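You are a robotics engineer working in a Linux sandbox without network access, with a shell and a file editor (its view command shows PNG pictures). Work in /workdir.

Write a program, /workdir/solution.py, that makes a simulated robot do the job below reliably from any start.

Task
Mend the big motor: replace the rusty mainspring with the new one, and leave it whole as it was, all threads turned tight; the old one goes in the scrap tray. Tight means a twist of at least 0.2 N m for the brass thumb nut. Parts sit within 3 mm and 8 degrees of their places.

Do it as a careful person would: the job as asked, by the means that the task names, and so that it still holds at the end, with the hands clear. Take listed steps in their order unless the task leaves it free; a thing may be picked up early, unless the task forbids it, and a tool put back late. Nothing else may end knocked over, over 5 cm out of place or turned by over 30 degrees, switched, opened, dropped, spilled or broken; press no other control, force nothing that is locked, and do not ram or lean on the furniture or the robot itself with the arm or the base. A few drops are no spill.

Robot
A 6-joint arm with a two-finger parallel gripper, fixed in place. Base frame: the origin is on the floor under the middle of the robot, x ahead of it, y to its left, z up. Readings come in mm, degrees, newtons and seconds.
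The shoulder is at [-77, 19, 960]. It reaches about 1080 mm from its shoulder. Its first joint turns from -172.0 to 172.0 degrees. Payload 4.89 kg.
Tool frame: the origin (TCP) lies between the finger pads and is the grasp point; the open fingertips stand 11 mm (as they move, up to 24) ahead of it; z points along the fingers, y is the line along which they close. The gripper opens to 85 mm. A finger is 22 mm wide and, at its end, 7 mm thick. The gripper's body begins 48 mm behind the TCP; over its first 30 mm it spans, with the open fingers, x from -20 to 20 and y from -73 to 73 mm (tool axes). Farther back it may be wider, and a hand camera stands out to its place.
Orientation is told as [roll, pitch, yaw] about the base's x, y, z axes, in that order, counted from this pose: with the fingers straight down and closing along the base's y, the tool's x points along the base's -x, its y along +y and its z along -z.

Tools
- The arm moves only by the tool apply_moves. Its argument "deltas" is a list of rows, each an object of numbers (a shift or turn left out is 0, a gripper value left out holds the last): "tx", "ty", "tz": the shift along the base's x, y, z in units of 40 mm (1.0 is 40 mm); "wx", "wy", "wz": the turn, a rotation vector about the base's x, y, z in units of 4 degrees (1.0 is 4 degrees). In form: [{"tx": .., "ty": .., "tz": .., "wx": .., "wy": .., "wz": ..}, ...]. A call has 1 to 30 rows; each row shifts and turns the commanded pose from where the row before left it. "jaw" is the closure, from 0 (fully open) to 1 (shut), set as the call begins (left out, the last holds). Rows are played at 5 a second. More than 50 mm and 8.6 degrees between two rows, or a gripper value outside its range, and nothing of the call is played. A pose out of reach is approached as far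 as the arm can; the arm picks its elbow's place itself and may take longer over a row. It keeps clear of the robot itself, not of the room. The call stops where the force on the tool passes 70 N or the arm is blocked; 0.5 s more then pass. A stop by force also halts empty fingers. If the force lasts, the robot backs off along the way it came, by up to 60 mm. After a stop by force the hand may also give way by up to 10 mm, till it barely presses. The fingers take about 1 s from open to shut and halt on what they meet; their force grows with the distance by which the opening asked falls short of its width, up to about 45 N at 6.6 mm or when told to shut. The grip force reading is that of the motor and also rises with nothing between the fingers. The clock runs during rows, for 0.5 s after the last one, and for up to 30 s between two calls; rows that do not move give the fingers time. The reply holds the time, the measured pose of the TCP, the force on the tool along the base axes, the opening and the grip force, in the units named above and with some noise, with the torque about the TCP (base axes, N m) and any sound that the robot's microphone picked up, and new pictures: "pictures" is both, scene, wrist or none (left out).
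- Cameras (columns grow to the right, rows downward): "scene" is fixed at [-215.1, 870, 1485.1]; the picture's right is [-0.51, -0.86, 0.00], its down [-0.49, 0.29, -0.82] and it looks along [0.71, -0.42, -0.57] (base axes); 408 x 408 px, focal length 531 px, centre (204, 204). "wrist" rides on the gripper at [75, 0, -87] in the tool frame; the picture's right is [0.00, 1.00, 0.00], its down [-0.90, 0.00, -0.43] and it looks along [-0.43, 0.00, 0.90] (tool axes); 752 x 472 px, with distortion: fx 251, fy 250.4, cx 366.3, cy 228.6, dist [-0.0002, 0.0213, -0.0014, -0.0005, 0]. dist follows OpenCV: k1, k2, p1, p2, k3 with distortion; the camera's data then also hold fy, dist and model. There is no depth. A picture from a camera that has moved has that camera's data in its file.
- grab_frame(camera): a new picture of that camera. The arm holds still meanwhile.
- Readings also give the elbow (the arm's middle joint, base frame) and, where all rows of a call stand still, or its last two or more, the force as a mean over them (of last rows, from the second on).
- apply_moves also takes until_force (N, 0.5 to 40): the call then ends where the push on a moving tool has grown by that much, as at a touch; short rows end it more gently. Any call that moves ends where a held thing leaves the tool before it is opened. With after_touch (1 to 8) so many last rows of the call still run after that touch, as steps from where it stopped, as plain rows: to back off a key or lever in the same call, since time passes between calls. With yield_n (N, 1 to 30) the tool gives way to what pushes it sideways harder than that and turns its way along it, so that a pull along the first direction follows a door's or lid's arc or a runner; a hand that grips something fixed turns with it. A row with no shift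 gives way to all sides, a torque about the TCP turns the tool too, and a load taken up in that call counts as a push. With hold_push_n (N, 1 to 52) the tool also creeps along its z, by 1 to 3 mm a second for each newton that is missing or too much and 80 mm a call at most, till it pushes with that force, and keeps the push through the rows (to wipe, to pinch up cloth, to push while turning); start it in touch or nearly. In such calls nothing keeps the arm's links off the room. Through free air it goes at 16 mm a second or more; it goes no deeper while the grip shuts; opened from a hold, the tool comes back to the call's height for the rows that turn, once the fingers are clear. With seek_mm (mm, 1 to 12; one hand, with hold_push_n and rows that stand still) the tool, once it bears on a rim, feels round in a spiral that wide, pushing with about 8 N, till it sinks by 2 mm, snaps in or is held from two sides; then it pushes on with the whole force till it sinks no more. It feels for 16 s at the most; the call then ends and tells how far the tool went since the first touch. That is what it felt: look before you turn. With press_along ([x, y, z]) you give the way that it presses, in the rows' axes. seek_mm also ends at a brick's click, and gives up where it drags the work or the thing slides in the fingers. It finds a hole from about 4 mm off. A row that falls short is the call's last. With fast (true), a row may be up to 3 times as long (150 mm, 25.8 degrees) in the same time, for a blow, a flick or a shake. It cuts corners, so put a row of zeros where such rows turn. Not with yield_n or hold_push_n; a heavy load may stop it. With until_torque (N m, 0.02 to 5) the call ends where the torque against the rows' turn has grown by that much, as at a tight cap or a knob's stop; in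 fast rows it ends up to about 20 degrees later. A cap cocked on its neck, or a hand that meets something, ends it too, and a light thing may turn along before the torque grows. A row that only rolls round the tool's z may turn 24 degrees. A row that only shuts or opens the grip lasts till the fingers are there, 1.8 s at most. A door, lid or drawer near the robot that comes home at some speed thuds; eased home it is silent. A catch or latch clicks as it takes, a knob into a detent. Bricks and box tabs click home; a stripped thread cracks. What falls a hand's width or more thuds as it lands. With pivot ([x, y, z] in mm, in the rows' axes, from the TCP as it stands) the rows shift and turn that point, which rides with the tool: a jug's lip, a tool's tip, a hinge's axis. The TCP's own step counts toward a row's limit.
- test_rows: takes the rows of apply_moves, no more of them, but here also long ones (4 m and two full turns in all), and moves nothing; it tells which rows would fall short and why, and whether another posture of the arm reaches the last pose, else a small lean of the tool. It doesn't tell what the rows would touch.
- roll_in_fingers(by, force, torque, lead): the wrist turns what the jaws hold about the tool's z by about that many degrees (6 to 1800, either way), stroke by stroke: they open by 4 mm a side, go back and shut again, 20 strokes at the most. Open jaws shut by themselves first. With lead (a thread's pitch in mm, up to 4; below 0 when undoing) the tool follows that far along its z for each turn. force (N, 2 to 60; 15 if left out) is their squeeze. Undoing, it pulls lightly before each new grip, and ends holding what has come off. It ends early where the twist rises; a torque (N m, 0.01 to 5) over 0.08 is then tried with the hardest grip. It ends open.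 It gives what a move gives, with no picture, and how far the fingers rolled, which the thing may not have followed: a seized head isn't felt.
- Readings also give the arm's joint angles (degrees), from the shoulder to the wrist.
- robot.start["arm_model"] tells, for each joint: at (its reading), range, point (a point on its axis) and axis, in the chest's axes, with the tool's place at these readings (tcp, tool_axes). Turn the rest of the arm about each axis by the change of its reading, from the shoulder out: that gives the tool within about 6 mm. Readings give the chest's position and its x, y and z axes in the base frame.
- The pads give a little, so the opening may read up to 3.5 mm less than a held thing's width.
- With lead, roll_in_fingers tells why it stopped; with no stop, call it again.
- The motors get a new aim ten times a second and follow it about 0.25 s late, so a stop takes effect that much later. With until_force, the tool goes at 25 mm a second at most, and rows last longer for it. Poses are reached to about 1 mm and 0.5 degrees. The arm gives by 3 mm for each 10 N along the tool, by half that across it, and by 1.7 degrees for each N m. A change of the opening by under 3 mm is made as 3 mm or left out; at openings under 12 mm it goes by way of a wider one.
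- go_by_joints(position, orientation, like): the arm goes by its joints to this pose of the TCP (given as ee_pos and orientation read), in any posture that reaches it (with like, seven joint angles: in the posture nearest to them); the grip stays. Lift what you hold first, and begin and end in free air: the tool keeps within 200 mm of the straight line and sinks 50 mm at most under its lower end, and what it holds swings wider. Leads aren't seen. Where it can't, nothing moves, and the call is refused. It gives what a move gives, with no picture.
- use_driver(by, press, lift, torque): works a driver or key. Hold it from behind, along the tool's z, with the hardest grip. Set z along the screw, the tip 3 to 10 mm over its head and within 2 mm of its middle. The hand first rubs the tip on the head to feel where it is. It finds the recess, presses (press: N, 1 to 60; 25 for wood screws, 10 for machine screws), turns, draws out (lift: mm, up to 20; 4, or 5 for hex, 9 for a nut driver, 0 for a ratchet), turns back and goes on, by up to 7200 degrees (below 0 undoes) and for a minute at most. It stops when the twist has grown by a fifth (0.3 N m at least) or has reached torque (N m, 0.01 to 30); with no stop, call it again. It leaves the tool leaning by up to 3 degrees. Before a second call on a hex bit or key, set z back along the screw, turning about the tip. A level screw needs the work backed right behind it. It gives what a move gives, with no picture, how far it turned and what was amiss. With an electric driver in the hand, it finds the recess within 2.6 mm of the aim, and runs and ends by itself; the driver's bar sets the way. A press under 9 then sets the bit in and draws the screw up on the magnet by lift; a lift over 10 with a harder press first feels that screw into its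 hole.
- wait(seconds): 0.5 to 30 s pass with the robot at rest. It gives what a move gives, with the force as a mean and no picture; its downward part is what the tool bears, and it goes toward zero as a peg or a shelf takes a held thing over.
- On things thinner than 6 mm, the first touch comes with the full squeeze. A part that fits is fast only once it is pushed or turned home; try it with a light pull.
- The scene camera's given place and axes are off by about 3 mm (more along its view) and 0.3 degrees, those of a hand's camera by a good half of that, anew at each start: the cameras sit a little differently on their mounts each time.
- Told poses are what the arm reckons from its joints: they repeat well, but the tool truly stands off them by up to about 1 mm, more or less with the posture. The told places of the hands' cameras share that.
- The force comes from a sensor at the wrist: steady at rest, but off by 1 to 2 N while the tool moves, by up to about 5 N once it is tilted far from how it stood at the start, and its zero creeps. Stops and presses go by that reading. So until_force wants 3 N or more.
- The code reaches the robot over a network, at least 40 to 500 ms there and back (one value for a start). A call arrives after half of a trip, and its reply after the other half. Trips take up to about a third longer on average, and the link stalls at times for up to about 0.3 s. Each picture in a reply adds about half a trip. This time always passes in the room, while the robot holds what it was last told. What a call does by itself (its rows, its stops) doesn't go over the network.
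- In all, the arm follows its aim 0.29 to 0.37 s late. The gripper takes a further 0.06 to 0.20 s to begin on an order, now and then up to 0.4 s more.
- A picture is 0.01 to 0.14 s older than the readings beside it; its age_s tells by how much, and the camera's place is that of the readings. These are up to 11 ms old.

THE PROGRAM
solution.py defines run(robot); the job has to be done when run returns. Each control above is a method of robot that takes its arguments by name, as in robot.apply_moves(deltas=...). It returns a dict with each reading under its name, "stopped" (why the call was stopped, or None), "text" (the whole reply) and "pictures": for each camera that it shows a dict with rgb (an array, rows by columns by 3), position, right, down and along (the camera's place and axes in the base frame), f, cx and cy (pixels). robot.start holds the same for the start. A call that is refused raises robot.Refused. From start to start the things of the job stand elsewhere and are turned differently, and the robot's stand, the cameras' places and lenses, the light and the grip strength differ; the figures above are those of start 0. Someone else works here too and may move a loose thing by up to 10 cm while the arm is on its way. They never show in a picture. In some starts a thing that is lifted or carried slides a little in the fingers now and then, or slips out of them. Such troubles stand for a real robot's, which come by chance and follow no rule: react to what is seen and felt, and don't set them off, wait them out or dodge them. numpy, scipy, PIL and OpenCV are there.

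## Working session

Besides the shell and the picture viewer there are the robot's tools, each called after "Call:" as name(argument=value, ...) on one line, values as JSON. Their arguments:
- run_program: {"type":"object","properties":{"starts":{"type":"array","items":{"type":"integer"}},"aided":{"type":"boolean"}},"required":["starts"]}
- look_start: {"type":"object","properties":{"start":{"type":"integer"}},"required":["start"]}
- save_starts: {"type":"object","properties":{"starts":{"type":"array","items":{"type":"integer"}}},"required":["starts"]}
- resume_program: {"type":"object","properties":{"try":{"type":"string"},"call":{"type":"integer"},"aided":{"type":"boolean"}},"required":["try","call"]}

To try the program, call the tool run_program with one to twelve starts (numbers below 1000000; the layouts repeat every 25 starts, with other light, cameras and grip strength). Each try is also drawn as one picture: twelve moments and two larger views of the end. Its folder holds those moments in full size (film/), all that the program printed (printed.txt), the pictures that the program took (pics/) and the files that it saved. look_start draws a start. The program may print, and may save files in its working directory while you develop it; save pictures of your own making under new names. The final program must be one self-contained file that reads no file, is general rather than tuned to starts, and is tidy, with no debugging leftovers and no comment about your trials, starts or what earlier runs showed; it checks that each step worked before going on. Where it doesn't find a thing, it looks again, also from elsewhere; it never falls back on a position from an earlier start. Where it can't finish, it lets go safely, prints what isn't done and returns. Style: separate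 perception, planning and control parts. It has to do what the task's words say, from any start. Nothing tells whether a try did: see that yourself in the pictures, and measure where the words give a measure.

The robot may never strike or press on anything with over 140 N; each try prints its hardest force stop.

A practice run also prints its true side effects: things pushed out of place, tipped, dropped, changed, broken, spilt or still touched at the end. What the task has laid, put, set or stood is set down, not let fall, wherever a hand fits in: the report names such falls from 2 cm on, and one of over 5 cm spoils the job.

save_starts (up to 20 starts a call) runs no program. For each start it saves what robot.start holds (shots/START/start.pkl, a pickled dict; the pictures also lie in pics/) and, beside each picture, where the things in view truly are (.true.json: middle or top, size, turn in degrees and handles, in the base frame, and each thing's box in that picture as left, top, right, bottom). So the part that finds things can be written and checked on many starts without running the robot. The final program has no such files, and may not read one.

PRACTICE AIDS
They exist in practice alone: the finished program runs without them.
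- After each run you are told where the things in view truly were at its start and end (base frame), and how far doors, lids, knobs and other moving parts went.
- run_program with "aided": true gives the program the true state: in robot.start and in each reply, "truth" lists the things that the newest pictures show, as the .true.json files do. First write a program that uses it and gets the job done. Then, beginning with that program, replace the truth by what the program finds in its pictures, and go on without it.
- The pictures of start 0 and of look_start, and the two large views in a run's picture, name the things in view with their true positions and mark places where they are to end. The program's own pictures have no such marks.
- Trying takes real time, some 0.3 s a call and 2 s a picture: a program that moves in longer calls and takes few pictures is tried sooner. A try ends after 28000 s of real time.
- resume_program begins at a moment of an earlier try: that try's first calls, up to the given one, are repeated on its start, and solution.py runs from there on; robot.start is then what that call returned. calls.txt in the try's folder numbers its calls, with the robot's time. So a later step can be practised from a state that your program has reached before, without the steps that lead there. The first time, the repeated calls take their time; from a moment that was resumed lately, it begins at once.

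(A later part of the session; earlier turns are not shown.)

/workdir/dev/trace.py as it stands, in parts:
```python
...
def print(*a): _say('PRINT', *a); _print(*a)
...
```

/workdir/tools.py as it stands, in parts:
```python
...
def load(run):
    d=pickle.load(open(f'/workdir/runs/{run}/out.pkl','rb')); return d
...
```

Call:
run_program(starts=[17,18,19,20,21,22,23,24,25,27,34,36], aided=true)

```text
start 17: the program ran to its end; ended at 1853 s after 559 calls; force stops 0; side effects: none; picture: runs/018_start17/film.png
truly, at the start (base frame, mm): new mainspring middle [711.0, 367.0, 769.0], turned -148.0 degrees; brass train wheel middle [656.0, 539.0, 795.0], turned -45.0 degrees; green top plate middle [647.0, 548.0, 812.0], turned -45.0 degrees; brass thumb nut middle [602.0, 593.0, 824.0], turned -45.0 degrees; brass thumb nut middle [692.0, 503.0, 824.0], turned -45.0 degrees; black winding knob middle [630.0, 565.0, 832.0], turned -45.0 degrees; rusty mainspring middle [630.0, 565.0, 785.0], turned -45.0 degrees; scrap tray top [856.0, 332.0, 764.0], turned -45.0 degrees; big clockwork motor middle [647.0, 548.0, 798.0], turned -45.0 degrees
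truly, at the end (base frame, mm): new mainspring middle [611.0, 590.0, 785.0], turned -155.0 degrees; brass train wheel middle [634.0, 563.0, 795.0], turned -45.0 degrees; green top plate middle [626.0, 571.0, 812.0], turned -50.0 degrees; brass thumb nut middle [585.0, 621.0, 824.0], turned 25.0 degrees; brass thumb nut middle [667.0, 523.0, 824.0], turned 25.0 degrees; black winding knob middle [610.0, 590.0, 832.0], turned -60.0 degrees; rusty mainspring middle [855.0, 332.0, 773.0], turned -135.0 degrees; scrap tray top [856.0, 332.0, 764.0], turned -45.0 degrees; big clockwork motor middle [626.0, 572.0, 798.0], turned -50.0 degrees; tachometer spindle middle [827.0, 688.0, 770.0], turned to -0.0 degrees (shut 0.0, open 360.0); zero button middle [881.0, 605.0, 783.0], slid to -0.0 (shut 0.0, open 3.0); hand tachometer middle [870.0, 622.0, 772.0], turned 123.0 degrees; cork work board middle [675.0, 838.0, 764.0], turned -44.0 degrees; broken mainspring middle [891.0, 497.0, 764.0], turned -45.0 degrees; scrap tray middle [856.0, 332.0, 772.0], turned -45.0 degrees; black lead plug middle [895.0, 767.0, 767.0], turned -45.0 degrees
truly, parts that move: zero button slides from 0 (shut) to 3 (open) mm: -0 at the start, -0 to -0 on the way, -0 at the end; tachometer pointer turns from 0 (shut) to 270 (open) degrees: 0 at the start, 0 to 0 on the way, 0 at the end; tachometer spindle turns from 0 (shut) to 360 (open) degrees: -0 at the start, -0 to -0 on the way, -0 at the end; smooth black clockwork motor winding square turns from 0 (shut) to -360 (open) degrees: 0 at the start, 0 to 0 on the way, 0 at the end; smooth black clockwork motor drive shaft turns from 0 (shut) to 360 (open) degrees: 0 at the start, 0 to 0 on the way, 0 at the end; kitchen scale tare button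 slides from 0 (shut) to 2 (open) mm: -0 at the start, -0 to -0 on the way, -0 at the end; electric motor reversing lever turns from 0 (shut) to 28 (open) degrees: 0 at the start, 0 to 0 on the way, 0 at the end; smooth black motor brake lever turns from 0 (shut) to -22 (open) degrees: 0 at the start, 0 to 0 on the way, 0 at the end
the rusty mainspring slipped out of the fingers; trying again
The motor is mended.

start 18: the program ran to its end; ended at 1734 s after 510 calls; force stops 0; side effects: none; picture: runs/018_start18/film.png
truly, at the start (base frame, mm): new mainspring middle [647.0, 530.0, 769.0], turned 58.0 degrees; brass train wheel middle [550.0, 645.0, 795.0], turned -45.0 degrees; green top plate middle [541.0, 654.0, 812.0], turned -45.0 degrees; brass thumb nut middle [496.0, 699.0, 824.0], turned -45.0 degrees; brass thumb nut middle [586.0, 609.0, 824.0], turned -45.0 degrees; black winding knob middle [524.0, 671.0, 832.0], turned -45.0 degrees; rusty mainspring middle [524.0, 671.0, 785.0], turned -45.0 degrees; scrap tray top [750.0, 438.0, 764.0], turned -45.0 degrees; big clockwork motor middle [541.0, 654.0, 798.0], turned -45.0 degrees
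truly, at the end (base frame, mm): new mainspring middle [524.0, 671.0, 785.0], turned 58.0 degrees; brass train wheel middle [549.0, 646.0, 795.0], turned -46.0 degrees; green top plate middle [540.0, 655.0, 812.0], turned -45.0 degrees; brass thumb nut middle [496.0, 700.0, 824.0], turned -119.0 degrees; brass thumb nut middle [585.0, 609.0, 824.0], turned -134.0 degrees; black winding knob middle [523.0, 671.0, 832.0], turned -46.0 degrees; rusty mainspring middle [749.0, 438.0, 773.0], turned -135.0 degrees; scrap tray top [750.0, 438.0, 764.0], turned -45.0 degrees; big clockwork motor middle [540.0, 654.0, 798.0], turned -45.0 degrees; tachometer spindle middle [721.0, 794.0, 770.0], turned to -0.0 degrees (shut 0.0, open 360.0); hand tachometer middle [764.0, 728.0, 772.0], turned 123.0 degrees; broken mainspring middle [785.0, 603.0, 764.0], turned -45.0 degrees; scrap tray middle [750.0, 438.0, 772.0], turned -45.0 degrees; cork work board middle [569.0, 944.0, 764.0], turned -44.0 degrees; black lead plug middle [789.0, 874.0, 767.0], turned -45.0 degrees
truly, parts that move: tachometer spindle turns from 0 (shut) to 360 (open) degrees: -0 at the start, -0 to -0 on the way, -0 at the end; tachometer pointer turns from 0 (shut) to 270 (open) degrees: 0 at the start, 0 to 0 on the way, 0 at the end; zero button slides from 0 (shut) to 3 (open) mm: -0 at the start, -0 to -0 on the way, -0 at the end; kitchen scale tare button slides from 0 (shut) to 2 (open) mm: -0 at the start, -0 to -0 on the way, -0 at the end; smooth black clockwork motor winding square turns from 0 (shut) to -360 (open) degrees: 0 at the start, 0 to 0 on the way, 0 at the end; smooth black clockwork motor drive shaft turns from 0 (shut) to 360 (open) degrees: 0 at the start, 0 to 0 on the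 way, 0 at the end; electric motor reversing lever turns from 0 (shut) to 28 (open) degrees: 0 at the start, 0 to 0 on the way, 0 at the end; smooth black motor brake lever turns from 0 (shut) to -22 (open) degrees: 0 at the start, 0 to 0 on the way, 0 at the end
The motor is mended.

start 19: the program ran to its end; ended at 1862 s after 660 calls; force stops 0; side effects: none; picture: runs/018_start19/film.png
truly, at the start (base frame, mm): new mainspring middle [611.0, 413.0, 769.0], turned -110.0 degrees; brass train wheel middle [550.0, 575.0, 795.0], turned -45.0 degrees; green top plate middle [541.0, 583.0, 812.0], turned -45.0 degrees; brass thumb nut middle [496.0, 628.0, 824.0], turned -45.0 degrees; brass thumb nut middle [586.0, 538.0, 824.0], turned -45.0 degrees; black winding knob middle [524.0, 600.0, 832.0], turned -45.0 degrees; rusty mainspring middle [524.0, 600.0, 785.0], turned -45.0 degrees; scrap tray top [750.0, 368.0, 764.0], turned -45.0 degrees
truly, at the end (base frame, mm): new mainspring middle [510.0, 622.0, 785.0], turned -110.0 degrees; brass train wheel middle [533.0, 594.0, 795.0], turned -44.0 degrees; green top plate middle [526.0, 604.0, 812.0], turned -52.0 degrees; brass thumb nut middle [486.0, 653.0, 824.0], turned 45.0 degrees; brass thumb nut middle [565.0, 553.0, 824.0], turned 26.0 degrees; black winding knob middle [511.0, 622.0, 832.0], turned -45.0 degrees; rusty mainspring middle [750.0, 368.0, 773.0], turned -136.0 degrees; scrap tray top [750.0, 368.0, 764.0], turned -45.0 degrees; big clockwork motor middle [525.0, 603.0, 798.0], turned -52.0 degrees; tachometer spindle middle [721.0, 723.0, 770.0], turned to -0.0 degrees (shut 0.0, open 360.0); hand tachometer middle [764.0, 657.0, 772.0], turned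 123.0 degrees; broken mainspring middle [785.0, 533.0, 764.0], turned -45.0 degrees; cork work board middle [569.0, 873.0, 764.0], turned -44.0 degrees; scrap tray middle [750.0, 368.0, 772.0], turned -45.0 degrees; black lead plug middle [789.0, 803.0, 767.0], turned -45.0 degrees
truly, parts that move: zero button slides from 0 (shut) to 3 (open) mm: -0 at the start, -0 to -0 on the way, -0 at the end; tachometer pointer turns from 0 (shut) to 270 (open) degrees: 0 at the start, 0 to 0 on the way, 0 at the end; tachometer spindle turns from 0 (shut) to 360 (open) degrees: -0 at the start, -0 to -0 on the way, -0 at the end; smooth black clockwork motor winding square turns from 0 (shut) to -360 (open) degrees: 0 at the start, 0 to 0 on the way, 0 at the end; smooth black clockwork motor drive shaft turns from 0 (shut) to 360 (open) degrees: 0 at the start, 0 to 0 on the way, 0 at the end; kitchen scale tare button slides from 0 (shut) to 2 (open) mm: -0 at the start, -0 to -0 on the way, -0 at the end; smooth black motor brake lever turns from 0 (shut) to -22 (open) degrees: 0 at the start, 0 to 0 on the way, 0 at the end; smooth black motor reversing lever turns from 0 (shut) to -20 (open) degrees: 0 at the start, 0 to 0 on the way, 0 at the end
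the rusty mainspring slipped out of the fingers; trying again
the ratchet wheel is no longer where it was; trying again
the ratchet wheel has slid in the fingers; trying again
the ratchet wheel has slid in the fingers; trying again
the ratchet wheel has slid in the fingers; trying again
the ratchet wheel has slid in the fingers; trying again
the ratchet wheel has slid in the fingers; trying again
The motor is mended.

start 20: the program ran to its end; ended at 1982 s after 659 calls; force stops 0; side effects: none; picture: runs/018_start20/film.png
truly, at the start (base frame, mm): new mainspring middle [726.0, 517.0, 769.0], turned 179.0 degrees; brass train wheel middle [585.0, 610.0, 795.0], turned -45.0 degrees; green top plate middle [576.0, 619.0, 812.0], turned -45.0 degrees; brass thumb nut middle [531.0, 664.0, 824.0], turned -45.0 degrees; brass thumb nut middle [621.0, 574.0, 824.0], turned -45.0 degrees; black winding knob middle [559.0, 636.0, 832.0], turned -45.0 degrees; rusty mainspring middle [559.0, 636.0, 785.0], turned -45.0 degrees; scrap tray top [785.0, 403.0, 764.0], turned -45.0 degrees
truly, at the end (base frame, mm): new mainspring middle [559.0, 636.0, 785.0], turned -180.0 degrees; brass train wheel middle [584.0, 611.0, 795.0], turned -45.0 degrees; green top plate middle [575.0, 619.0, 812.0], turned -45.0 degrees; brass thumb nut middle [531.0, 664.0, 824.0], turned 95.0 degrees; brass thumb nut middle [621.0, 574.0, 824.0], turned 27.0 degrees; black winding knob middle [559.0, 636.0, 832.0], turned -60.0 degrees; rusty mainspring middle [784.0, 403.0, 773.0], turned -135.0 degrees; scrap tray top [785.0, 403.0, 764.0], turned -45.0 degrees; big clockwork motor middle [576.0, 619.0, 798.0], turned -45.0 degrees; tachometer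 spindle middle [756.0, 759.0, 770.0], turned to -0.0 degrees (shut 0.0, open 360.0); hand tachometer middle [799.0, 692.0, 772.0], turned 123.0 degrees; broken mainspring middle [820.0, 568.0, 764.0], turned -45.0 degrees; scrap tray middle [785.0, 403.0, 772.0], turned -45.0 degrees; cork work board middle [605.0, 909.0, 764.0], turned -44.0 degrees; black lead plug middle [824.0, 838.0, 767.0], turned -45.0 degrees
truly, parts that move: zero button slides from 0 (shut) to 3 (open) mm: -0 at the start, -0 to -0 on the way, -0 at the end; tachometer spindle turns from 0 (shut) to 360 (open) degrees: -0 at the start, -0 to -0 on the way, -0 at the end; tachometer pointer turns from 0 (shut) to 270 (open) degrees: 0 at the start, 0 to 0 on the way, 0 at the end; kitchen scale tare button slides from 0 (shut) to 2 (open) mm: -0 at the start, -0 to -0 on the way, -0 at the end; smooth black clockwork motor winding square turns from 0 (shut) to -360 (open) degrees: 0 at the start, 0 to 0 on the way, 0 at the end; smooth black clockwork motor drive shaft turns from 0 (shut) to 360 (open) degrees: 0 at the start, 0 to 0 on the way, 0 at the end; electric motor reversing lever turns from 0 (shut) to 28 (open) degrees: 0 at the start, 0 to 0 on the way, 0 at the end; smooth black motor brake lever turns from 0 (shut) to -22 (open) degrees: 0 at the start, 0 to 0 on the way, 0 at the end
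the new mainspring slipped out of the fingers; trying again
the fingers did not close on the new mainspring; trying again
the new mainspring does not go onto its post; trying again
The motor is mended.

start 21: the program ran to its end; ended at 1637 s after 499 calls; force stops 0; side effects: none; picture: runs/018_start21/film.png
truly, at the start (base frame, mm): new mainspring middle [739.0, 440.0, 769.0], turned 13.0 degrees; brass train wheel middle [656.0, 539.0, 795.0], turned -45.0 degrees; green top plate middle [647.0, 548.0, 812.0], turned -45.0 degrees; brass thumb nut middle [602.0, 593.0, 824.0], turned -45.0 degrees; brass thumb nut middle [692.0, 503.0, 824.0], turned -45.0 degrees; black winding knob middle [630.0, 565.0, 832.0], turned -45.0 degrees; rusty mainspring middle [630.0, 565.0, 785.0], turned -45.0 degrees; scrap tray top [824.0, 352.0, 764.0], turned 43.0 degrees
truly, at the end (base frame, mm): new mainspring middle [630.0, 566.0, 785.0], turned 13.0 degrees; brass train wheel middle [655.0, 540.0, 795.0], turned -45.0 degrees; green top plate middle [647.0, 549.0, 812.0], turned -45.0 degrees; brass thumb nut middle [602.0, 594.0, 824.0], turned 30.0 degrees; brass thumb nut middle [691.0, 504.0, 824.0], turned 5.0 degrees; black winding knob middle [630.0, 566.0, 832.0], turned -45.0 degrees; rusty mainspring middle [825.0, 353.0, 773.0], turned 133.0 degrees; scrap tray top [824.0, 352.0, 764.0], turned 43.0 degrees; big clockwork motor middle [647.0, 549.0, 798.0], turned -45.0 degrees; zero button middle [881.0, 605.0, 783.0], slid to -0.0 (shut 0.0, open 3.0); tachometer spindle middle [827.0, 688.0, 770.0], turned to -0.0 degrees (shut 0.0, open 360.0); hand tachometer middle [870.0, 622.0, 772.0], turned 123.0 degrees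; broken mainspring middle [891.0, 497.0, 764.0], turned -45.0 degrees; scrap tray middle [824.0, 352.0, 772.0], turned 43.0 degrees; cork work board middle [675.0, 838.0, 764.0], turned -44.0 degrees; black lead plug middle [895.0, 767.0, 767.0], turned -45.0 degrees
truly, parts that move: tachometer pointer turns from 0 (shut) to 270 (open) degrees: 0 at the start, 0 to 0 on the way, 0 at the end; tachometer spindle turns from 0 (shut) to 360 (open) degrees: -0 at the start, -0 to -0 on the way, -0 at the end; zero button slides from 0 (shut) to 3 (open) mm: -0 at the start, -0 to -0 on the way, -0 at the end; smooth black clockwork motor winding square turns from 0 (shut) to -360 (open) degrees: 0 at the start, 0 to 0 on the way, 0 at the end; smooth black clockwork motor drive shaft turns from 0 (shut) to 360 (open) degrees: 0 at the start, 0 to 0 on the way, 0 at the end; kitchen scale tare button slides from 0 (shut) to 2 (open) mm: -0 at the start, -0 to -0 on the way, -0 at the end; electric motor reversing lever turns from 0 (shut) to 28 (open) degrees: 0 at the start, 0 to 0 on the way, 0 at the end; smooth black motor brake lever turns from 0 (shut) to -22 (open) degrees: 0 at the start, 0 to 0 on the way, 0 at the end
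The motor is mended.

start 22: the program ran to its end; ended at 1803 s after 488 calls; force stops 0; side effects: none; picture: runs/018_start22/film.png
truly, at the start (base frame, mm): new mainspring middle [532.0, 752.0, 769.0], turned 95.0 degrees; ratchet wheel middle [594.0, 601.0, 804.0], turned -45.0 degrees; brass train wheel middle [620.0, 575.0, 795.0], turned -45.0 degrees; green top plate middle [611.0, 584.0, 812.0], turned -45.0 degrees; brass thumb nut middle [566.0, 628.0, 824.0], turned -45.0 degrees; brass thumb nut middle [656.0, 539.0, 824.0], turned -45.0 degrees; black winding knob middle [594.0, 601.0, 832.0], turned -45.0 degrees; rusty mainspring middle [594.0, 601.0, 785.0], turned -45.0 degrees; scrap tray top [820.0, 368.0, 764.0], turned -45.0 degrees
truly, at the end (base frame, mm): new mainspring middle [595.0, 600.0, 785.0], turned 94.0 degrees; brass train wheel middle [620.0, 575.0, 795.0], turned -44.0 degrees; green top plate middle [612.0, 583.0, 812.0], turned -45.0 degrees; brass thumb nut middle [567.0, 628.0, 824.0], turned 47.0 degrees; brass thumb nut middle [656.0, 538.0, 824.0], turned 24.0 degrees; black winding knob middle [594.0, 600.0, 832.0], turned -44.0 degrees; rusty mainspring middle [820.0, 368.0, 773.0], turned -135.0 degrees; scrap tray top [820.0, 368.0, 764.0], turned -45.0 degrees; big clockwork motor middle [611.0, 583.0, 798.0], turned -45.0 degrees; zero button middle [845.0, 641.0, 783.0], slid to -0.0 (shut 0.0, open 3.0); tachometer spindle middle [791.0, 724.0, 770.0], turned to -0.0 degrees (shut 0.0, open 360.0); hand tachometer middle [834.0, 657.0, 772.0], turned 123.0 degrees; broken mainspring middle [855.0, 533.0, 764.0], turned -45.0 degrees; scrap tray middle [820.0, 368.0, 772.0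], turned -45.0 degrees; cork work board middle [640.0, 874.0, 764.0], turned -44.0 degrees; black lead plug middle [859.0, 803.0, 767.0], turned -45.0 degrees
truly, parts that move: zero button slides from 0 (shut) to 3 (open) mm: -0 at the start, -0 to -0 on the way, -0 at the end; tachometer spindle turns from 0 (shut) to 360 (open) degrees: -0 at the start, -0 to -0 on the way, -0 at the end; tachometer pointer turns from 0 (shut) to 270 (open) degrees: 0 at the start, 0 to 0 on the way, 0 at the end; smooth black clockwork motor winding square turns from 0 (shut) to -360 (open) degrees: 0 at the start, 0 to 0 on the way, 0 at the end; smooth black clockwork motor drive shaft turns from 0 (shut) to 360 (open) degrees: 0 at the start, 0 to 0 on the way, 0 at the end; kitchen scale tare button slides from 0 (shut) to 2 (open) mm: -0 at the start, -0 to -0 on the way, -0 at the end; smooth black motor brake lever turns from 0 (shut) to -22 (open) degrees: 0 at the start, 0 to 0 on the way, 0 at the end; smooth black motor reversing lever turns from 0 (shut) to -20 (open) degrees: 0 at the start, 0 to 0 on the way, 0 at the end
The motor is mended.

start 23: the program ran to its end; ended at 1768 s after 526 calls; force stops 0; side effects: none; picture: runs/018_start23/film.png
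truly, at the start (base frame, mm): new mainspring middle [521.0, 525.0, 769.0], turned 2.0 degrees; brass train wheel middle [620.0, 575.0, 795.0], turned -45.0 degrees; green top plate middle [612.0, 583.0, 812.0], turned -45.0 degrees; brass thumb nut middle [567.0, 628.0, 824.0], turned -45.0 degrees; brass thumb nut middle [657.0, 538.0, 824.0], turned -45.0 degrees; black winding knob middle [595.0, 600.0, 832.0], turned -45.0 degrees; rusty mainspring middle [595.0, 600.0, 785.0], turned -45.0 degrees; scrap tray top [820.0, 368.0, 764.0], turned -45.0 degrees
truly, at the end (base frame, mm): new mainspring middle [575.0, 622.0, 785.0], turned -43.0 degrees; brass train wheel middle [601.0, 596.0, 795.0], turned -44.0 degrees; green top plate middle [592.0, 605.0, 812.0], turned -45.0 degrees; brass thumb nut middle [547.0, 650.0, 824.0], turned 48.0 degrees; brass thumb nut middle [636.0, 559.0, 824.0], turned 25.0 degrees; black winding knob middle [575.0, 621.0, 832.0], turned -45.0 degrees; rusty mainspring middle [819.0, 367.0, 773.0], turned -135.0 degrees; scrap tray top [820.0, 368.0, 764.0], turned -45.0 degrees; big clockwork motor middle [592.0, 604.0, 798.0], turned -45.0 degrees; tachometer spindle middle [791.0, 723.0, 770.0], turned to -0.0 degrees (shut 0.0, open 360.0); hand tachometer middle [834.0, 657.0, 772.0], turned 123.0 degrees; broken mainspring middle [855.0, 533.0, 764.0], turned -45.0 degrees; cork work board middle [640.0, 873.0, 764.0], turned -44.0 degrees; scrap tray middle [820.0, 368.0, 772.0], turned -45.0 degrees; black lead plug middle [859.0, 803.0, 767.0], turned -45.0 degrees
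truly, parts that move: zero button slides from 0 (shut) to 3 (open) mm: -0 at the start, -0 to -0 on the way, -0 at the end; tachometer spindle turns from 0 (shut) to 360 (open) degrees: -0 at the start, -0 to -0 on the way, -0 at the end; tachometer pointer turns from 0 (shut) to 270 (open) degrees: 0 at the start, 0 to 0 on the way, 0 at the end; smooth black clockwork motor winding square turns from 0 (shut) to -360 (open) degrees: 0 at the start, 0 to 0 on the way, 0 at the end; smooth black clockwork motor drive shaft turns from 0 (shut) to 360 (open) degrees: 0 at the start, 0 to 0 on the way, 0 at the end; kitchen scale tare button slides from 0 (shut) to 2 (open) mm: -0 at the start, -0 to -0 on the way, -0 at the end; smooth black motor brake lever turns from 0 (shut) to -22 (open) degrees: 0 at the start, 0 to 0 on the way, 0 at the end; smooth black motor reversing lever turns from 0 (shut) to -20 (open) degrees: 0 at the start, 0 to 0 on the way, 0 at the end
the rusty mainspring slipped out of the fingers; trying again
The motor is mended.

start 24: the program ran to its end; ended at 1762 s after 502 calls; force stops 0; side effects: none; picture: runs/018_start24/film.png
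truly, at the start (base frame, mm): new mainspring middle [695.0, 487.0, 769.0], turned 77.0 degrees; brass train wheel middle [550.0, 575.0, 795.0], turned -45.0 degrees; green top plate middle [541.0, 583.0, 812.0], turned -45.0 degrees; brass thumb nut middle [496.0, 628.0, 824.0], turned -45.0 degrees; brass thumb nut middle [586.0, 538.0, 824.0], turned -45.0 degrees; black winding knob middle [524.0, 600.0, 832.0], turned -45.0 degrees; rusty mainspring middle [524.0, 600.0, 785.0], turned -45.0 degrees; scrap tray top [750.0, 368.0, 764.0], turned -45.0 degrees; big clockwork motor middle [541.0, 583.0, 798.0], turned -45.0 degrees; scrap tray middle [750.0, 368.0, 772.0], turned -45.0 degrees
truly, at the end (base frame, mm): new mainspring middle [523.0, 600.0, 785.0], turned 77.0 degrees; brass train wheel middle [549.0, 574.0, 795.0], turned -45.0 degrees; green top plate middle [540.0, 583.0, 812.0], turned -45.0 degrees; brass thumb nut middle [496.0, 628.0, 824.0], turned 49.0 degrees; brass thumb nut middle [585.0, 538.0, 824.0], turned 25.0 degrees; black winding knob middle [524.0, 600.0, 832.0], turned -45.0 degrees; rusty mainspring middle [749.0, 367.0, 773.0], turned -135.0 degrees; scrap tray top [750.0, 368.0, 764.0], turned -45.0 degrees; big clockwork motor middle [541.0, 583.0, 798.0], turned -45.0 degrees; tachometer spindle middle [721.0, 723.0, 770.0], turned to -0.0 degrees (shut 0.0, open 360.0); hand tachometer middle [764.0, 657.0, 772.0], turned 123.0 degrees; broken mainspring middle [785.0, 533.0, 764.0], turned -45.0 degrees; scrap tray middle [750.0, 368.0, 772.0], turned -45.0 degrees; cork work board middle [569.0, 873.0, 764.0], turned -44.0 degrees; black lead plug middle [789.0, 803.0, 767.0], turned -45.0 degrees
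truly, parts that move: zero button slides from 0 (shut) to 3 (open) mm: -0 at the start, -0 to -0 on the way, -0 at the end; tachometer spindle turns from 0 (shut) to 360 (open) degrees: -0 at the start, -0 to -0 on the way, -0 at the end; tachometer pointer turns from 0 (shut) to 270 (open) degrees: 0 at the start, 0 to 0 on the way, 0 at the end; smooth black clockwork motor winding square turns from 0 (shut) to -360 (open) degrees: 0 at the start, 0 to 0 on the way, 0 at the end; kitchen scale tare button slides from 0 (shut) to 2 (open) mm: -0 at the start, -0 to -0 on the way, -0 at the end; smooth black motor brake lever turns from 0 (shut) to -22 (open) degrees: 0 at the start, 0 to 0 on the way, 0 at the end; smooth black motor reversing lever turns from 0 (shut) to -20 (open) degrees: 0 at the start, 0 to 0 on the way, 0 at the end
The motor is mended.

start 25: the program ran to its end; ended at 1706 s after 471 calls; force stops 0; side effects: none; picture: runs/018_start25/film.png
truly, at the start (base frame, mm): new mainspring middle [653.0, 514.0, 769.0], turned -103.0 degrees; brass train wheel middle [585.0, 681.0, 795.0], turned -45.0 degrees; green top plate middle [576.0, 690.0, 812.0], turned -45.0 degrees; brass thumb nut middle [531.0, 735.0, 824.0], turned -45.0 degrees; brass thumb nut middle [621.0, 645.0, 824.0], turned -45.0 degrees; black winding knob middle [559.0, 707.0, 832.0], turned -45.0 degrees; rusty mainspring middle [559.0, 707.0, 785.0], turned -45.0 degrees; scrap tray top [785.0, 474.0, 764.0], turned -45.0 degrees
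truly, at the end (base frame, mm): new mainspring middle [559.0, 707.0, 785.0], turned -103.0 degrees; brass train wheel middle [585.0, 681.0, 795.0], turned -45.0 degrees; green top plate middle [576.0, 690.0, 812.0], turned -45.0 degrees; brass thumb nut middle [531.0, 735.0, 824.0], turned 45.0 degrees; brass thumb nut middle [621.0, 645.0, 824.0], turned 39.0 degrees; black winding knob middle [559.0, 707.0, 832.0], turned -44.0 degrees; rusty mainspring middle [783.0, 473.0, 773.0], turned -135.0 degrees; scrap tray top [785.0, 474.0, 764.0], turned -45.0 degrees; big clockwork motor middle [576.0, 690.0, 798.0], turned -45.0 degrees; tachometer spindle middle [756.0, 830.0, 770.0], turned to -0.0 degrees (shut 0.0, open 360.0); hand tachometer middle [799.0, 763.0, 772.0], turned 123.0 degrees; broken mainspring middle [820.0, 639.0, 764.0], turned -45.0 degrees; scrap tray middle [785.0, 474.0, 772.0], turned -45.0 degrees; cork work board middle [604.0, 980.0, 764.0], turned -44.0 degrees; black lead plug middle [824.0, 909.0, 767.0], turned -45.0 degrees
truly, parts that move: zero button slides from 0 (shut) to 3 (open) mm: -0 at the start, -0 to -0 on the way, -0 at the end; kitchen scale tare button slides from 0 (shut) to 2 (open) mm: -0 at the start, -0 to -0 on the way, -0 at the end; tachometer spindle turns from 0 (shut) to 360 (open) degrees: -0 at the start, -0 to -0 on the way, -0 at the end; tachometer pointer turns from 0 (shut) to 270 (open) degrees: 0 at the start, 0 to 0 on the way, 0 at the end; smooth black clockwork motor winding square turns from 0 (shut) to -360 (open) degrees: 0 at the start, 0 to 0 on the way, 0 at the end; smooth black motor brake lever turns from 0 (shut) to -22 (open) degrees: 0 at the start, 0 to 0 on the way, 0 at the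 end; smooth black motor reversing lever turns from 0 (shut) to -20 (open) degrees: 0 at the start, 0 to 0 on the way, 0 at the end; electric motor reversing lever turns from 0 (shut) to 28 (open) degrees: 0 at the start, 0 to 0 on the way, 0 at the end
The motor is mended.

start 27: the program ran to its end; ended at 1695 s after 540 calls; force stops 0; side effects: none; picture: runs/018_start27/film.png
truly, at the start (base frame, mm): new mainspring middle [803.0, 558.0, 769.0], turned -45.0 degrees; brass train wheel middle [656.0, 610.0, 795.0], turned -45.0 degrees; green top plate middle [647.0, 619.0, 812.0], turned -45.0 degrees; brass thumb nut middle [602.0, 664.0, 824.0], turned -45.0 degrees; brass thumb nut middle [692.0, 574.0, 824.0], turned -45.0 degrees; black winding knob middle [630.0, 636.0, 832.0], turned -45.0 degrees; rusty mainspring middle [630.0, 636.0, 785.0], turned -45.0 degrees; scrap tray top [855.0, 403.0, 764.0], turned -45.0 degrees
truly, at the end (base frame, mm): new mainspring middle [626.0, 634.0, 785.0], turned 31.0 degrees; brass train wheel middle [652.0, 609.0, 795.0], turned -43.0 degrees; green top plate middle [644.0, 617.0, 812.0], turned -44.0 degrees; brass thumb nut middle [598.0, 662.0, 824.0], turned -134.0 degrees; brass thumb nut middle [690.0, 574.0, 824.0], turned 29.0 degrees; black winding knob middle [626.0, 634.0, 832.0], turned -45.0 degrees; rusty mainspring middle [854.0, 403.0, 773.0], turned -134.0 degrees; scrap tray top [855.0, 403.0, 764.0], turned -45.0 degrees; big clockwork motor middle [644.0, 618.0, 798.0], turned -44.0 degrees; zero button middle [880.0, 676.0, 783.0], slid to -0.0 (shut 0.0, open 3.0); tachometer spindle middle [826.0, 759.0, 770.0], turned to -0.0 degrees (shut 0.0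, open 360.0); hand tachometer middle [869.0, 693.0, 772.0], turned 123.0 degrees; broken mainspring middle [890.0, 568.0, 764.0], turned -45.0 degrees; scrap tray middle [855.0, 403.0, 772.0], turned -45.0 degrees; cork work board middle [675.0, 909.0, 764.0], turned -44.0 degrees; black lead plug middle [894.0, 839.0, 767.0], turned -45.0 degrees
truly, parts that move: zero button slides from 0 (shut) to 3 (open) mm: -0 at the start, -0 to -0 on the way, -0 at the end; tachometer spindle turns from 0 (shut) to 360 (open) degrees: -0 at the start, -0 to -0 on the way, -0 at the end; tachometer pointer turns from 0 (shut) to 270 (open) degrees: 0 at the start, 0 to 0 on the way, 0 at the end; kitchen scale tare button slides from 0 (shut) to 2 (open) mm: -0 at the start, -0 to -0 on the way, -0 at the end; smooth black clockwork motor winding square turns from 0 (shut) to -360 (open) degrees: 0 at the start, 0 to 0 on the way, 0 at the end; smooth black clockwork motor drive shaft turns from 0 (shut) to 360 (open) degrees: 0 at the start, 0 to 0 on the way, 0 at the end; electric motor reversing lever turns from 0 (shut) to 28 (open) degrees: 0 at the start, 0 to 0 on the way, 0 at the end; inner terminal nut turns from 0 (shut) to 360 (open) degrees: -0 at the start, -0 to -0 on the way, -0 at the end
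The motor is mended.

start 34: the program ran to its end; ended at 1446 s after 405 calls; force stops 0; side effects: none; picture: runs/018_start34/film.png
truly, at the start (base frame, mm): new mainspring middle [436.0, 607.0, 769.0], turned 110.0 degrees; brass train wheel middle [514.0, 681.0, 795.0], turned -45.0 degrees; green top plate middle [506.0, 689.0, 812.0], turned -45.0 degrees; brass thumb nut middle [461.0, 734.0, 824.0], turned -45.0 degrees; brass thumb nut middle [550.0, 645.0, 824.0], turned -45.0 degrees; black winding knob middle [489.0, 706.0, 832.0], turned -45.0 degrees; rusty mainspring middle [489.0, 706.0, 785.0], turned -45.0 degrees; scrap tray top [642.0, 544.0, 764.0], turned 99.0 degrees
truly, at the end (base frame, mm): new mainspring middle [489.0, 707.0, 785.0], turned 50.0 degrees; ratchet wheel middle [488.0, 707.0, 804.0], turned -34.0 degrees; brass train wheel middle [514.0, 681.0, 795.0], turned -44.0 degrees; green top plate middle [505.0, 690.0, 812.0], turned -45.0 degrees; brass thumb nut middle [406.0, 803.0, 766.0], turned -86.0 degrees; brass thumb nut middle [675.0, 755.0, 773.0], turned -119.0 degrees; black winding knob middle [371.0, 753.0, 769.0], turned -45.0 degrees; rusty mainspring middle [641.0, 543.0, 773.0], turned -171.0 degrees; scrap tray top [642.0, 544.0, 764.0], turned 99.0 degrees; big clockwork motor middle [506.0, 689.0, 798.0], turned -45.0 degrees; scrap tray middle [642.0, 544.0, 772.0], turned 99.0 degrees; tachometer spindle middle [685.0, 830.0, 770.0], turned to 0.0 degrees (shut 0.0, open 360.0); hand tachometer middle [728.0, 763.0, 772.0], turned 123.0 degrees; broken mainspring middle [749.0, 639.0, 764.0], turned -45.0 degrees; cork work board middle [534.0, 979.0, 764.0], turned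 -44.0 degrees; black lead plug middle [753.0, 909.0, 767.0], turned -45.0 degrees
truly, parts that move: zero button slides from 0 (shut) to 3 (open) mm: -0 at the start, -0 to -0 on the way, -0 at the end; tachometer spindle turns from 0 (shut) to 360 (open) degrees: -0 at the start, -0 to -0 on the way, 0 at the end; tachometer pointer turns from 0 (shut) to 270 (open) degrees: 0 at the start, 0 to 0 on the way, 0 at the end; kitchen scale tare button slides from 0 (shut) to 2 (open) mm: -0 at the start, -0 to -0 on the way, -0 at the end; smooth black clockwork motor winding square turns from 0 (shut) to -360 (open) degrees: 0 at the start, 0 to 0 on the way, 0 at the end; electric motor reversing lever turns from 0 (shut) to 28 (open) degrees: 0 at the start, 0 to 0 on the way, 0 at the end
the second thumb nut slipped out of the fingers; trying again
the second thumb nut is no longer where it was; trying again
the second thumb nut is no longer where it was; trying again
the second thumb nut is no longer where it was; trying again
the second thumb nut is no longer where it was; trying again
the second thumb nut is no longer where it was; trying again
the second thumb nut is no longer where it was; trying again
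the second thumb nut is no longer where it was; trying again
Stopped: the second thumb nut is no longer where it was. Not done: put on the second thumb nut; put on the first thumb nut; put on the winding knob.

start 36: the program ran to its end; ended at 1637 s after 518 calls; force stops 0; side effects: none; picture: runs/018_start36/film.png
truly, at the start (base frame, mm): new mainspring middle [493.0, 786.0, 769.0], turned -163.0 degrees; green top plate middle [612.0, 654.0, 812.0], turned -45.0 degrees; brass thumb nut middle [567.0, 699.0, 824.0], turned -45.0 degrees; brass thumb nut middle [657.0, 609.0, 824.0], turned -45.0 degrees; black winding knob middle [595.0, 671.0, 832.0], turned -45.0 degrees; rusty mainspring middle [595.0, 671.0, 785.0], turned -45.0 degrees; scrap tray top [820.0, 438.0, 764.0], turned -45.0 degrees
truly, at the end (base frame, mm): new mainspring middle [595.0, 671.0, 785.0], turned -116.0 degrees; brass train wheel middle [620.0, 645.0, 795.0], turned -45.0 degrees; green top plate middle [612.0, 653.0, 812.0], turned -45.0 degrees; brass thumb nut middle [567.0, 699.0, 824.0], turned -130.0 degrees; brass thumb nut middle [656.0, 609.0, 824.0], turned 21.0 degrees; black winding knob middle [595.0, 671.0, 832.0], turned -44.0 degrees; rusty mainspring middle [820.0, 437.0, 773.0], turned -135.0 degrees; scrap tray top [820.0, 438.0, 764.0], turned -45.0 degrees; big clockwork motor middle [611.0, 654.0, 798.0], turned -45.0 degrees; zero button middle [845.0, 711.0, 783.0], slid to -0.0 (shut 0.0, open 3.0); tachometer spindle middle [791.0, 794.0, 770.0], turned to -0.0 degrees (shut 0.0, open 360.0); hand tachometer middle [834.0, 728.0, 772.0], turned 123.0 degrees; broken mainspring middle [855.0, 603.0, 764.0],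 turned -45.0 degrees; scrap tray middle [820.0, 438.0, 772.0], turned -45.0 degrees; cork work board middle [640.0, 944.0, 764.0], turned -44.0 degrees; black lead plug middle [859.0, 874.0, 767.0], turned -45.0 degrees
truly, parts that move: zero button slides from 0 (shut) to 3 (open) mm: -0 at the start, -0 to -0 on the way, -0 at the end; kitchen scale tare button slides from 0 (shut) to 2 (open) mm: -0 at the start, -0 to -0 on the way, -0 at the end; tachometer pointer turns from 0 (shut) to 270 (open) degrees: 0 at the start, 0 to 0 on the way, 0 at the end; tachometer spindle turns from 0 (shut) to 360 (open) degrees: -0 at the start, -0 to -0 on the way, -0 at the end; smooth black clockwork motor winding square turns from 0 (shut) to -360 (open) degrees: 0 at the start, 0 to 0 on the way, 0 at the end; electric motor reversing lever turns from 0 (shut) to 28 (open) degrees: 0 at the start, 0 to 0 on the way, 0 at the end; outer terminal nut turns from 0 (shut) to 360 (open) degrees: -0 at the start, -0 to -0 on the way, -0 at the end; smooth black motor reversing lever turns from 0 (shut) to -20 (open) degrees: 0 at the start, 0 to 0 on the way, 0 at the end
the new mainspring is no longer where it was; trying again
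The motor is mended.
```

```bash
cd /workdir; for s in 17 23; do echo == $s; n=$(grep -n "slipped" runs/018_start$s/trace.txt | head -1 | cut -d: -f1); sed -n "$((n-8)),$((n+32))p" runs/018_start$s/trace.txt | cut -c1-170; done
```

```text
== 17
 170   773s    sight train wheel score 0.71 moved [0.6, -0.6, 0.0] yaw 0.00 TRUE d=[-0.4, 0.0, -0.7] tilt 0 yaw -46.0
 170   773s > scrap ( rusty mainspring)
 172   779s   sight_tray ( [849.0, 337.9, 760.9]) -> (854.3 331.9 760.9 y135.00)
 174   782s   sight_tray ( [854.3, 331.9, 760.9] 0.15) -> (855.0 331.9 760.9 y135.00)
 176   788s   motor (646.8 548.1 760.9 y-45.09)
 180   801s     feel ([-0.0, -0.0, -10.0] 4.00 1.00) True [630.0, 565.1, 818.5]  w 9.2
 181   803s   feel_top ( rusty mainspring) -> 0.20
 185   814s     ! stopped in row 10: the held thing left the tool; the commanded pose is now the measured one
 185   814s PRINT the rusty mainspring slipped out of the fingers; trying again
 185   814s > recover ()
 186   817s > scrap ( rusty mainspring)
 188   824s   sight_tray ( [855.0, 331.9, 760.9]) -> (854.3 331.9 760.9 y135.00)
 190   828s   sight_tray ( [854.3, 331.9, 760.9] 0.15) -> (855.0 331.9 760.9 y135.00)
 194   841s   motor (625.7 573.2 760.9 y-50.42)
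 198   854s     feel ([-0.0, -0.0, -10.0] 4.00 1.00) True [610.7, 592.3, 818.4]  w 8.0
 199   856s   feel_top ( rusty mainspring) -> 0.10
 208   877s     feel ([0.0, 0.0, 72.0] 12.00 3.00) False [610.5, 592.4, 873.6] foot (610.5 592.4 848.9 y-50.50) w 52.0
 208   877s   choose_scrap_spot ( (855.0 331.9 760.9 y135.00)) -> ( (855.0 331.9 764.9 y-135.00))
 211   886s     feel ([-0.0, -0.0, -37.0] 4.00 4.00) False [855.4, 332.2, 797.5] foot (855.4 332.2 772.8 y-135.20) w 52.0
 212   890s     feel ([-0.0, -0.0, -18.0] 4.00 1.00) True [855.6, 332.0, 789.6] foot (855.6 332.0 764.9 y-135.20) w 52.0
 212   890s   lower_onto ( (855.0 331.9 764.9 y-135.00)) -> -0.00
 214   894s > find ( rusty mainspring)
 217   901s    sight rusty mainspring score 0.69 moved [-0.3, -0.5, 0.0] yaw 0.00 TRUE d=[-0.3, 0.5, -1.0] tilt 0 yaw -135.0
 219   907s   sight_tray ( [855.0, 331.9, 760.9]) -> (854.3 331.9 760.9 y135.00)
 221   910s   sight_tray ( [854.3, 331.9, 760.9] 0.15) -> (855.0 331.9 760.9 y135.00)
 221   910s > put_on ( new mainspring)
 223   916s   motor (625.6 573.4 760.9 y-50.47)
 223   916s > find ( new mainspring)
 225   923s    sight new mainspring score 0.95 moved [0.1, -0.1, 0.0] yaw 0.00 TRUE d=[-0.7, 0.4, -1.0] tilt 0 yaw -148.0
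 225   923s   choose_grasp (new mainspring (711.7 366.6 760.9 y0.00) (625.6 573.4 760.9 y-50.47) ) -> [711.7 366.6 785.6 y129.5 l0]
 233   937s    sight new mainspring score 0.92 moved [-0.6, -0.2, 0.0] yaw 0.00 TRUE d=[-0.1, 0.6, -1.0] tilt 0 yaw -148.0
 237   943s    sight new mainspring score 0.87 moved [0.1, 0.2, 0.0] yaw 0.00 TRUE d=[-0.2, 0.4, -1.0] tilt 0 yaw -148.0
 239   947s    sight new mainspring score 0.84 moved [0.0, -0.2, 0.0] yaw 0.00 TRUE d=[-0.4, 0.7, -1.4] tilt 0 yaw -149.0
 239   947s   measure_hold () -> 0.16
 243   956s    sight new mainspring score 0.82 moved [0.1, -0.2, 0.0] yaw 0.00 TRUE d=[-0.5, 0.3, -1.8] tilt 0 yaw -149.0
 243   956s   measure_hold () -> 0.17
 249   967s     feel ([-0.0, -0.0, -69.9] 5.00 2.00) True [610.6, 591.8, 834.0] foot (610.6 591.4 809.3 y-50.40) w 51.6
 256   977s     feel ([-0.0, -0.0, -41.7] 5.00 2.00) True [609.1, 593.8, 829.9] foot (609.1 593.6 805.2 y-50.50) w 50.4
 263   988s     feel ([-0.0, -0.0, -36.8] 5.00 2.00) True [610.9, 591.4, 826.3] foot (611.0 590.9 801.6 y-50.50) w 50.4
 270   998s     feel ([-0.0, -0.0, -33.3] 5.00 2.00) True [610.6, 592.0, 817.7] foot (610.8 591.6 793.0 y-50.70) w 50.4
 277  1008s     feel ([-0.0, -0.0, -24.4] 5.00 2.00) True [610.8, 593.2, 818.2] foot (611.0 592.9 793.5 y-50.40) w 50.4
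== 23
 177   780s    sight train wheel score 0.70 moved [0.3, 0.0, 0.0] yaw 0.00 TRUE d=[-1.0, -0.1, -0.5] tilt 0 yaw -45.0
 177   780s > scrap ( rusty mainspring)
 179   786s   sight_tray ( [811.4, 375.2, 760.7]) -> (819.3 366.6 760.7 y135.00)
 181   789s   sight_tray ( [819.3, 366.6, 760.7] 0.15) -> (819.3 367.3 760.7 y136.08)
 183   794s   motor (611.6 583.4 760.7 y-44.96)
 187   806s     feel ([-0.0, -0.0, -10.0] 4.00 1.00) True [594.7, 600.8, 818.4]  w 8.4
 188   808s   feel_top ( rusty mainspring) -> 0.30
 192   819s     ! stopped in row 14: the held thing left the tool; the commanded pose is now the measured one
 192   819s PRINT the rusty mainspring slipped out of the fingers; trying again
 192   819s > recover ()
 193   822s > scrap ( rusty mainspring)
 195   829s   sight_tray ( [819.3, 367.3, 760.7]) -> (818.9 366.9 760.7 y135.00)
 197   832s   sight_tray ( [818.9, 366.9, 760.7] 0.15) -> (819.3 367.3 760.7 y135.00)
 201   845s   motor (591.4 604.5 760.7 y-45.66)
 205   857s     feel ([-0.0, -0.0, -10.0] 4.00 1.00) True [575.2, 621.3, 818.2]  w 9.2
 206   859s   feel_top ( rusty mainspring) -> 0.10
 210   873s     feel ([0.0, 0.0, 72.0] 12.00 3.00) False [574.7, 621.7, 872.8] foot (574.8 621.8 848.1 y-45.40) w 52.0
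 210   873s   choose_scrap_spot ( (819.3 367.3 760.7 y135.00)) -> ( (819.3 367.3 764.7 y-135.00))
 213   882s     feel ([-0.0, -0.0, -37.0] 4.00 4.00) False [819.4, 367.4, 797.9] foot (819.4 367.4 773.2 y-135.10) w 52.0
 214   885s     feel ([-0.0, -0.0, -18.0] 4.00 1.00) True [819.3, 367.6, 789.2] foot (819.4 367.6 764.5 y-135.10) w 52.0
 214   885s   lower_onto ( (819.3 367.3 764.7 y-135.00)) -> -0.20
 216   889s > find ( rusty mainspring)
 219   896s    sight rusty mainspring score 0.62 moved [0.0, -0.5, 0.0] yaw 0.00 TRUE d=[-0.4, -0.1, -0.8] tilt 0 yaw -135.0
 221   901s   sight_tray ( [819.3, 367.3, 760.7]) -> (818.9 366.9 760.7 y135.00)
 223   904s   sight_tray ( [818.9, 366.9, 760.7] 0.15) -> (819.3 367.3 760.7 y135.00)
 223   904s > put_on ( new mainspring)
 225   910s   motor (591.5 604.4 760.7 y-45.67)
 225   910s > find ( new mainspring)
 227   916s    sight new mainspring score 0.93 moved [0.1, 0.2, 0.0] yaw 0.00 TRUE d=[-0.4, -0.4, -0.8] tilt 0 yaw 2.0
 227   916s   choose_grasp (new mainspring (521.4 525.4 760.7 y0.00) (591.5 604.4 760.7 y-45.67) ) -> [521.4 525.4 785.4 y179.3 l0]
 234   929s    sight new mainspring score 0.94 moved [-0.4, -0.5, 0.0] yaw 0.00 TRUE d=[-0.1, 0.1, -0.8] tilt 0 yaw 2.0
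 237   933s    sight new mainspring score 0.91 moved [0.1, 0.3, 0.0] yaw 0.00 TRUE d=[-0.2, -0.2, -0.8] tilt 0 yaw 2.0
 239   936s    sight new mainspring score 0.89 moved [0.3, -0.3, 0.0] yaw 0.00 TRUE d=[-0.1, 0.5, -0.8] tilt 0 yaw 2.0
 239   936s   measure_hold () -> 0.40
 243   944s    sight new mainspring score 0.79 moved [0.0, 0.0, 0.0] yaw 0.00 TRUE d=[-0.0, 0.5, -1.4] tilt 0 yaw -43.0
 243   944s   measure_hold () -> 0.05
 249   957s     feel ([-0.0, -0.0, -69.6] 5.00 2.00) True [574.7, 621.9, 801.5] foot (574.8 621.6 776.8 y-45.70) w 52.0
 256   973s     feel ([-0.0, -0.0, -10.0] 4.00 1.00) True [574.7, 621.6, 818.4]  w 8.0
 257   975s   feel_top ( new mainspring) -> 0.30
 257   975s > put_on ( train wheel)
 259   978s   motor (591.3 604.4 760.7 y-45.66)
```

```bash
cd /workdir && cat > t7.py <<'E'
from tools import *
run=sys.argv[1]; d=load(run); a,b=int(sys.argv[2]),int(sys.argv[3])
want=sys.argv[4].split(',') if len(sys.argv)>4 else []
for i in range(a,b+1):
    n,kw,r=d['log'][i]
    tr=['%s %s t%s y%s'%(x['name'][:9],np.round(x['centre'],1).tolist(),x.get('tilt'),x.get('yaw')) for x in r.get('truth',[]) if any(w in x['name'] for w in want) and 'centre' in x] if r.get('pictures') else []
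    print(i,n[:5],{k:(v if k!='deltas' else len(v)) for k,v in kw.items()},r.get('t'),r.get('ee_pos'),r.get('orientation'),'w',r.get('gripper_width'),r.get('force'),(r.get('stopped') or '')[:40],*tr)
E
python t7.py 018_start17 182 192 big,rusty | cut -c1-260;  python t7.py 018_start23 189 199 big,rusty | cut -c1-260
```

```text
182 apply {'deltas': 2, 'jaw': 0.17647058823529416} 805.0 [629.8, 565.2, 882.8] [-0.1, -0.2, 135.2] w 70.4 [-0.1, 0.0, 0.3] 
183 apply {'deltas': 17, 'until_force': 8.0} 809.4 [629.8, 565.0, 802.0] [-0.1, -0.2, 135.2] w 70.4 [-0.2, -0.4, 0.1] 
184 apply {'deltas': 3, 'jaw': 1.0} 811.5 [629.8, 564.9, 802.1] [-0.1, -0.2, 135.2] w 52.0 [-0.5, -0.4, 2.9] 
185 apply {'deltas': 24, 'until_force': 12.0} 814.2 [629.2, 564.9, 830.2] [-0.1, -0.2, 135.2] w 24.8 [-0.1, -0.4, -0.5] stopped in row 10: the held thing left t
186 apply {'deltas': 7} 817.4 [629.1, 564.9, 882.8] [-0.1, -0.3, 135.2] w 6.0 [0.6, 0.5, -16.8] 
187 apply {'deltas': 19, 'jaw': 0.0} 823.0 [859.2, 334.3, 960.9] [0.1, 0.0, 22.8] w 85.2 [-0.6, 0.4, -0.1] 
188 apply {'deltas': 1, 'pictures': 'wrist'} 824.4 [859.2, 334.2, 961.1] [0.1, 0.0, 22.8] w 85.2 [-0.6, 0.2, 0.2]  rusty mai [611.0, 591.0, 785.0] t0 y-50.0 big clock [626.0, 573.0, 798.0] t0 y-50.0
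189 apply {'deltas': 5, 'jaw': 0.0} 826.6 [868.3, 337.5, 910.5] [0.1, 0.0, 22.8] w 85.2 [0.1, -0.3, -0.4] 
190 apply {'deltas': 1, 'pictures': 'wrist'} 827.8 [868.3, 337.5, 910.7] [0.1, 0.0, 22.8] w 85.2 [0.0, 0.0, -0.4]  rusty mai [611.0, 591.0, 785.0] t0 y-50.0 big clock [626.0, 573.0, 798.0] t0 y-50.0
191 apply {'deltas': 19, 'jaw': 0.0} 832.8 [618.7, 577.2, 900.7] [0.2, 0.1, 134.7] w 85.2 [0.2, -0.1, -0.5] 
192 apply {'deltas': 1, 'pictures': 'wrist'} 833.9 [618.6, 577.2, 900.7] [0.2, 0.1, 134.7] w 85.2 [0.4, -0.1, -0.2]  rusty mai [611.0, 591.0, 785.0] t0 y-50.0 big clock [626.0, 573.0, 798.0] t0 y-50.0
189 apply {'deltas': 2, 'jaw': 0.17647058823529416} 809.9 [594.9, 601.1, 883.1] [-0.1, 0.1, 135.2] w 70.0 [0.0, 0.5, -0.3] 
190 apply {'deltas': 17, 'until_force': 8.0} 814.1 [594.8, 600.5, 801.1] [-0.1, 0.1, 135.2] w 70.0 [0.2, 0.5, 0.1] 
191 apply {'deltas': 3, 'jaw': 1.0} 816.1 [594.7, 600.5, 801.2] [-0.1, 0.1, 135.2] w 52.0 [0.3, 0.5, 0.3] 
192 apply {'deltas': 25, 'until_force': 12.0} 819.4 [594.9, 600.5, 839.3] [-0.2, 0.1, 135.2] w 12.8 [-0.2, 0.8, -0.2] stopped in row 14: the held thing left t
193 apply {'deltas': 6} 822.3 [595.2, 600.0, 883.0] [-0.2, 0.0, 135.2] w 6.0 [-0.4, 0.6, -16.6] 
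194 apply {'deltas': 18, 'jaw': 0.0} 827.7 [822.0, 368.4, 961.4] [0.3, 0.0, 26.0] w 85.2 [-0.2, 0.6, 0.1] 
195 apply {'deltas': 1, 'pictures': 'wrist'} 828.7 [822.0, 368.4, 961.4] [0.3, 0.0, 26.0] w 85.2 [-0.3, 0.5, 0.1]  rusty mai [575.0, 621.0, 785.0] t0 y-45.0 big clock [591.0, 604.0, 798.0] t0 y-46.0
196 apply {'deltas': 5, 'jaw': 0.0} 830.6 [833.4, 374.3, 910.3] [-0.2, 0.3, 25.5] w 85.2 [-0.2, 0.6, 0.7] 
197 apply {'deltas': 1, 'pictures': 'wrist'} 831.6 [833.4, 374.3, 910.4] [-0.2, 0.3, 25.5] w 85.2 [-0.2, 0.7, 0.6]  rusty mai [575.0, 621.0, 785.0] t0 y-45.0 big clock [591.0, 604.0, 798.0] t0 y-46.0
198 apply {'deltas': 18, 'jaw': 0.0} 836.2 [583.4, 610.6, 900.4] [0.2, -0.1, 135.2] w 85.2 [0.3, 0.1, 0.7] 
199 apply {'deltas': 1, 'pictures': 'wrist'} 837.2 [583.6, 610.4, 900.5] [0.2, -0.1, 135.1] w 85.2 [0.3, 0.2, 0.4]  rusty mai [575.0, 621.0, 785.0] t0 y-45.0 big clock [591.0, 604.0, 798.0] t0 y-46.0
```

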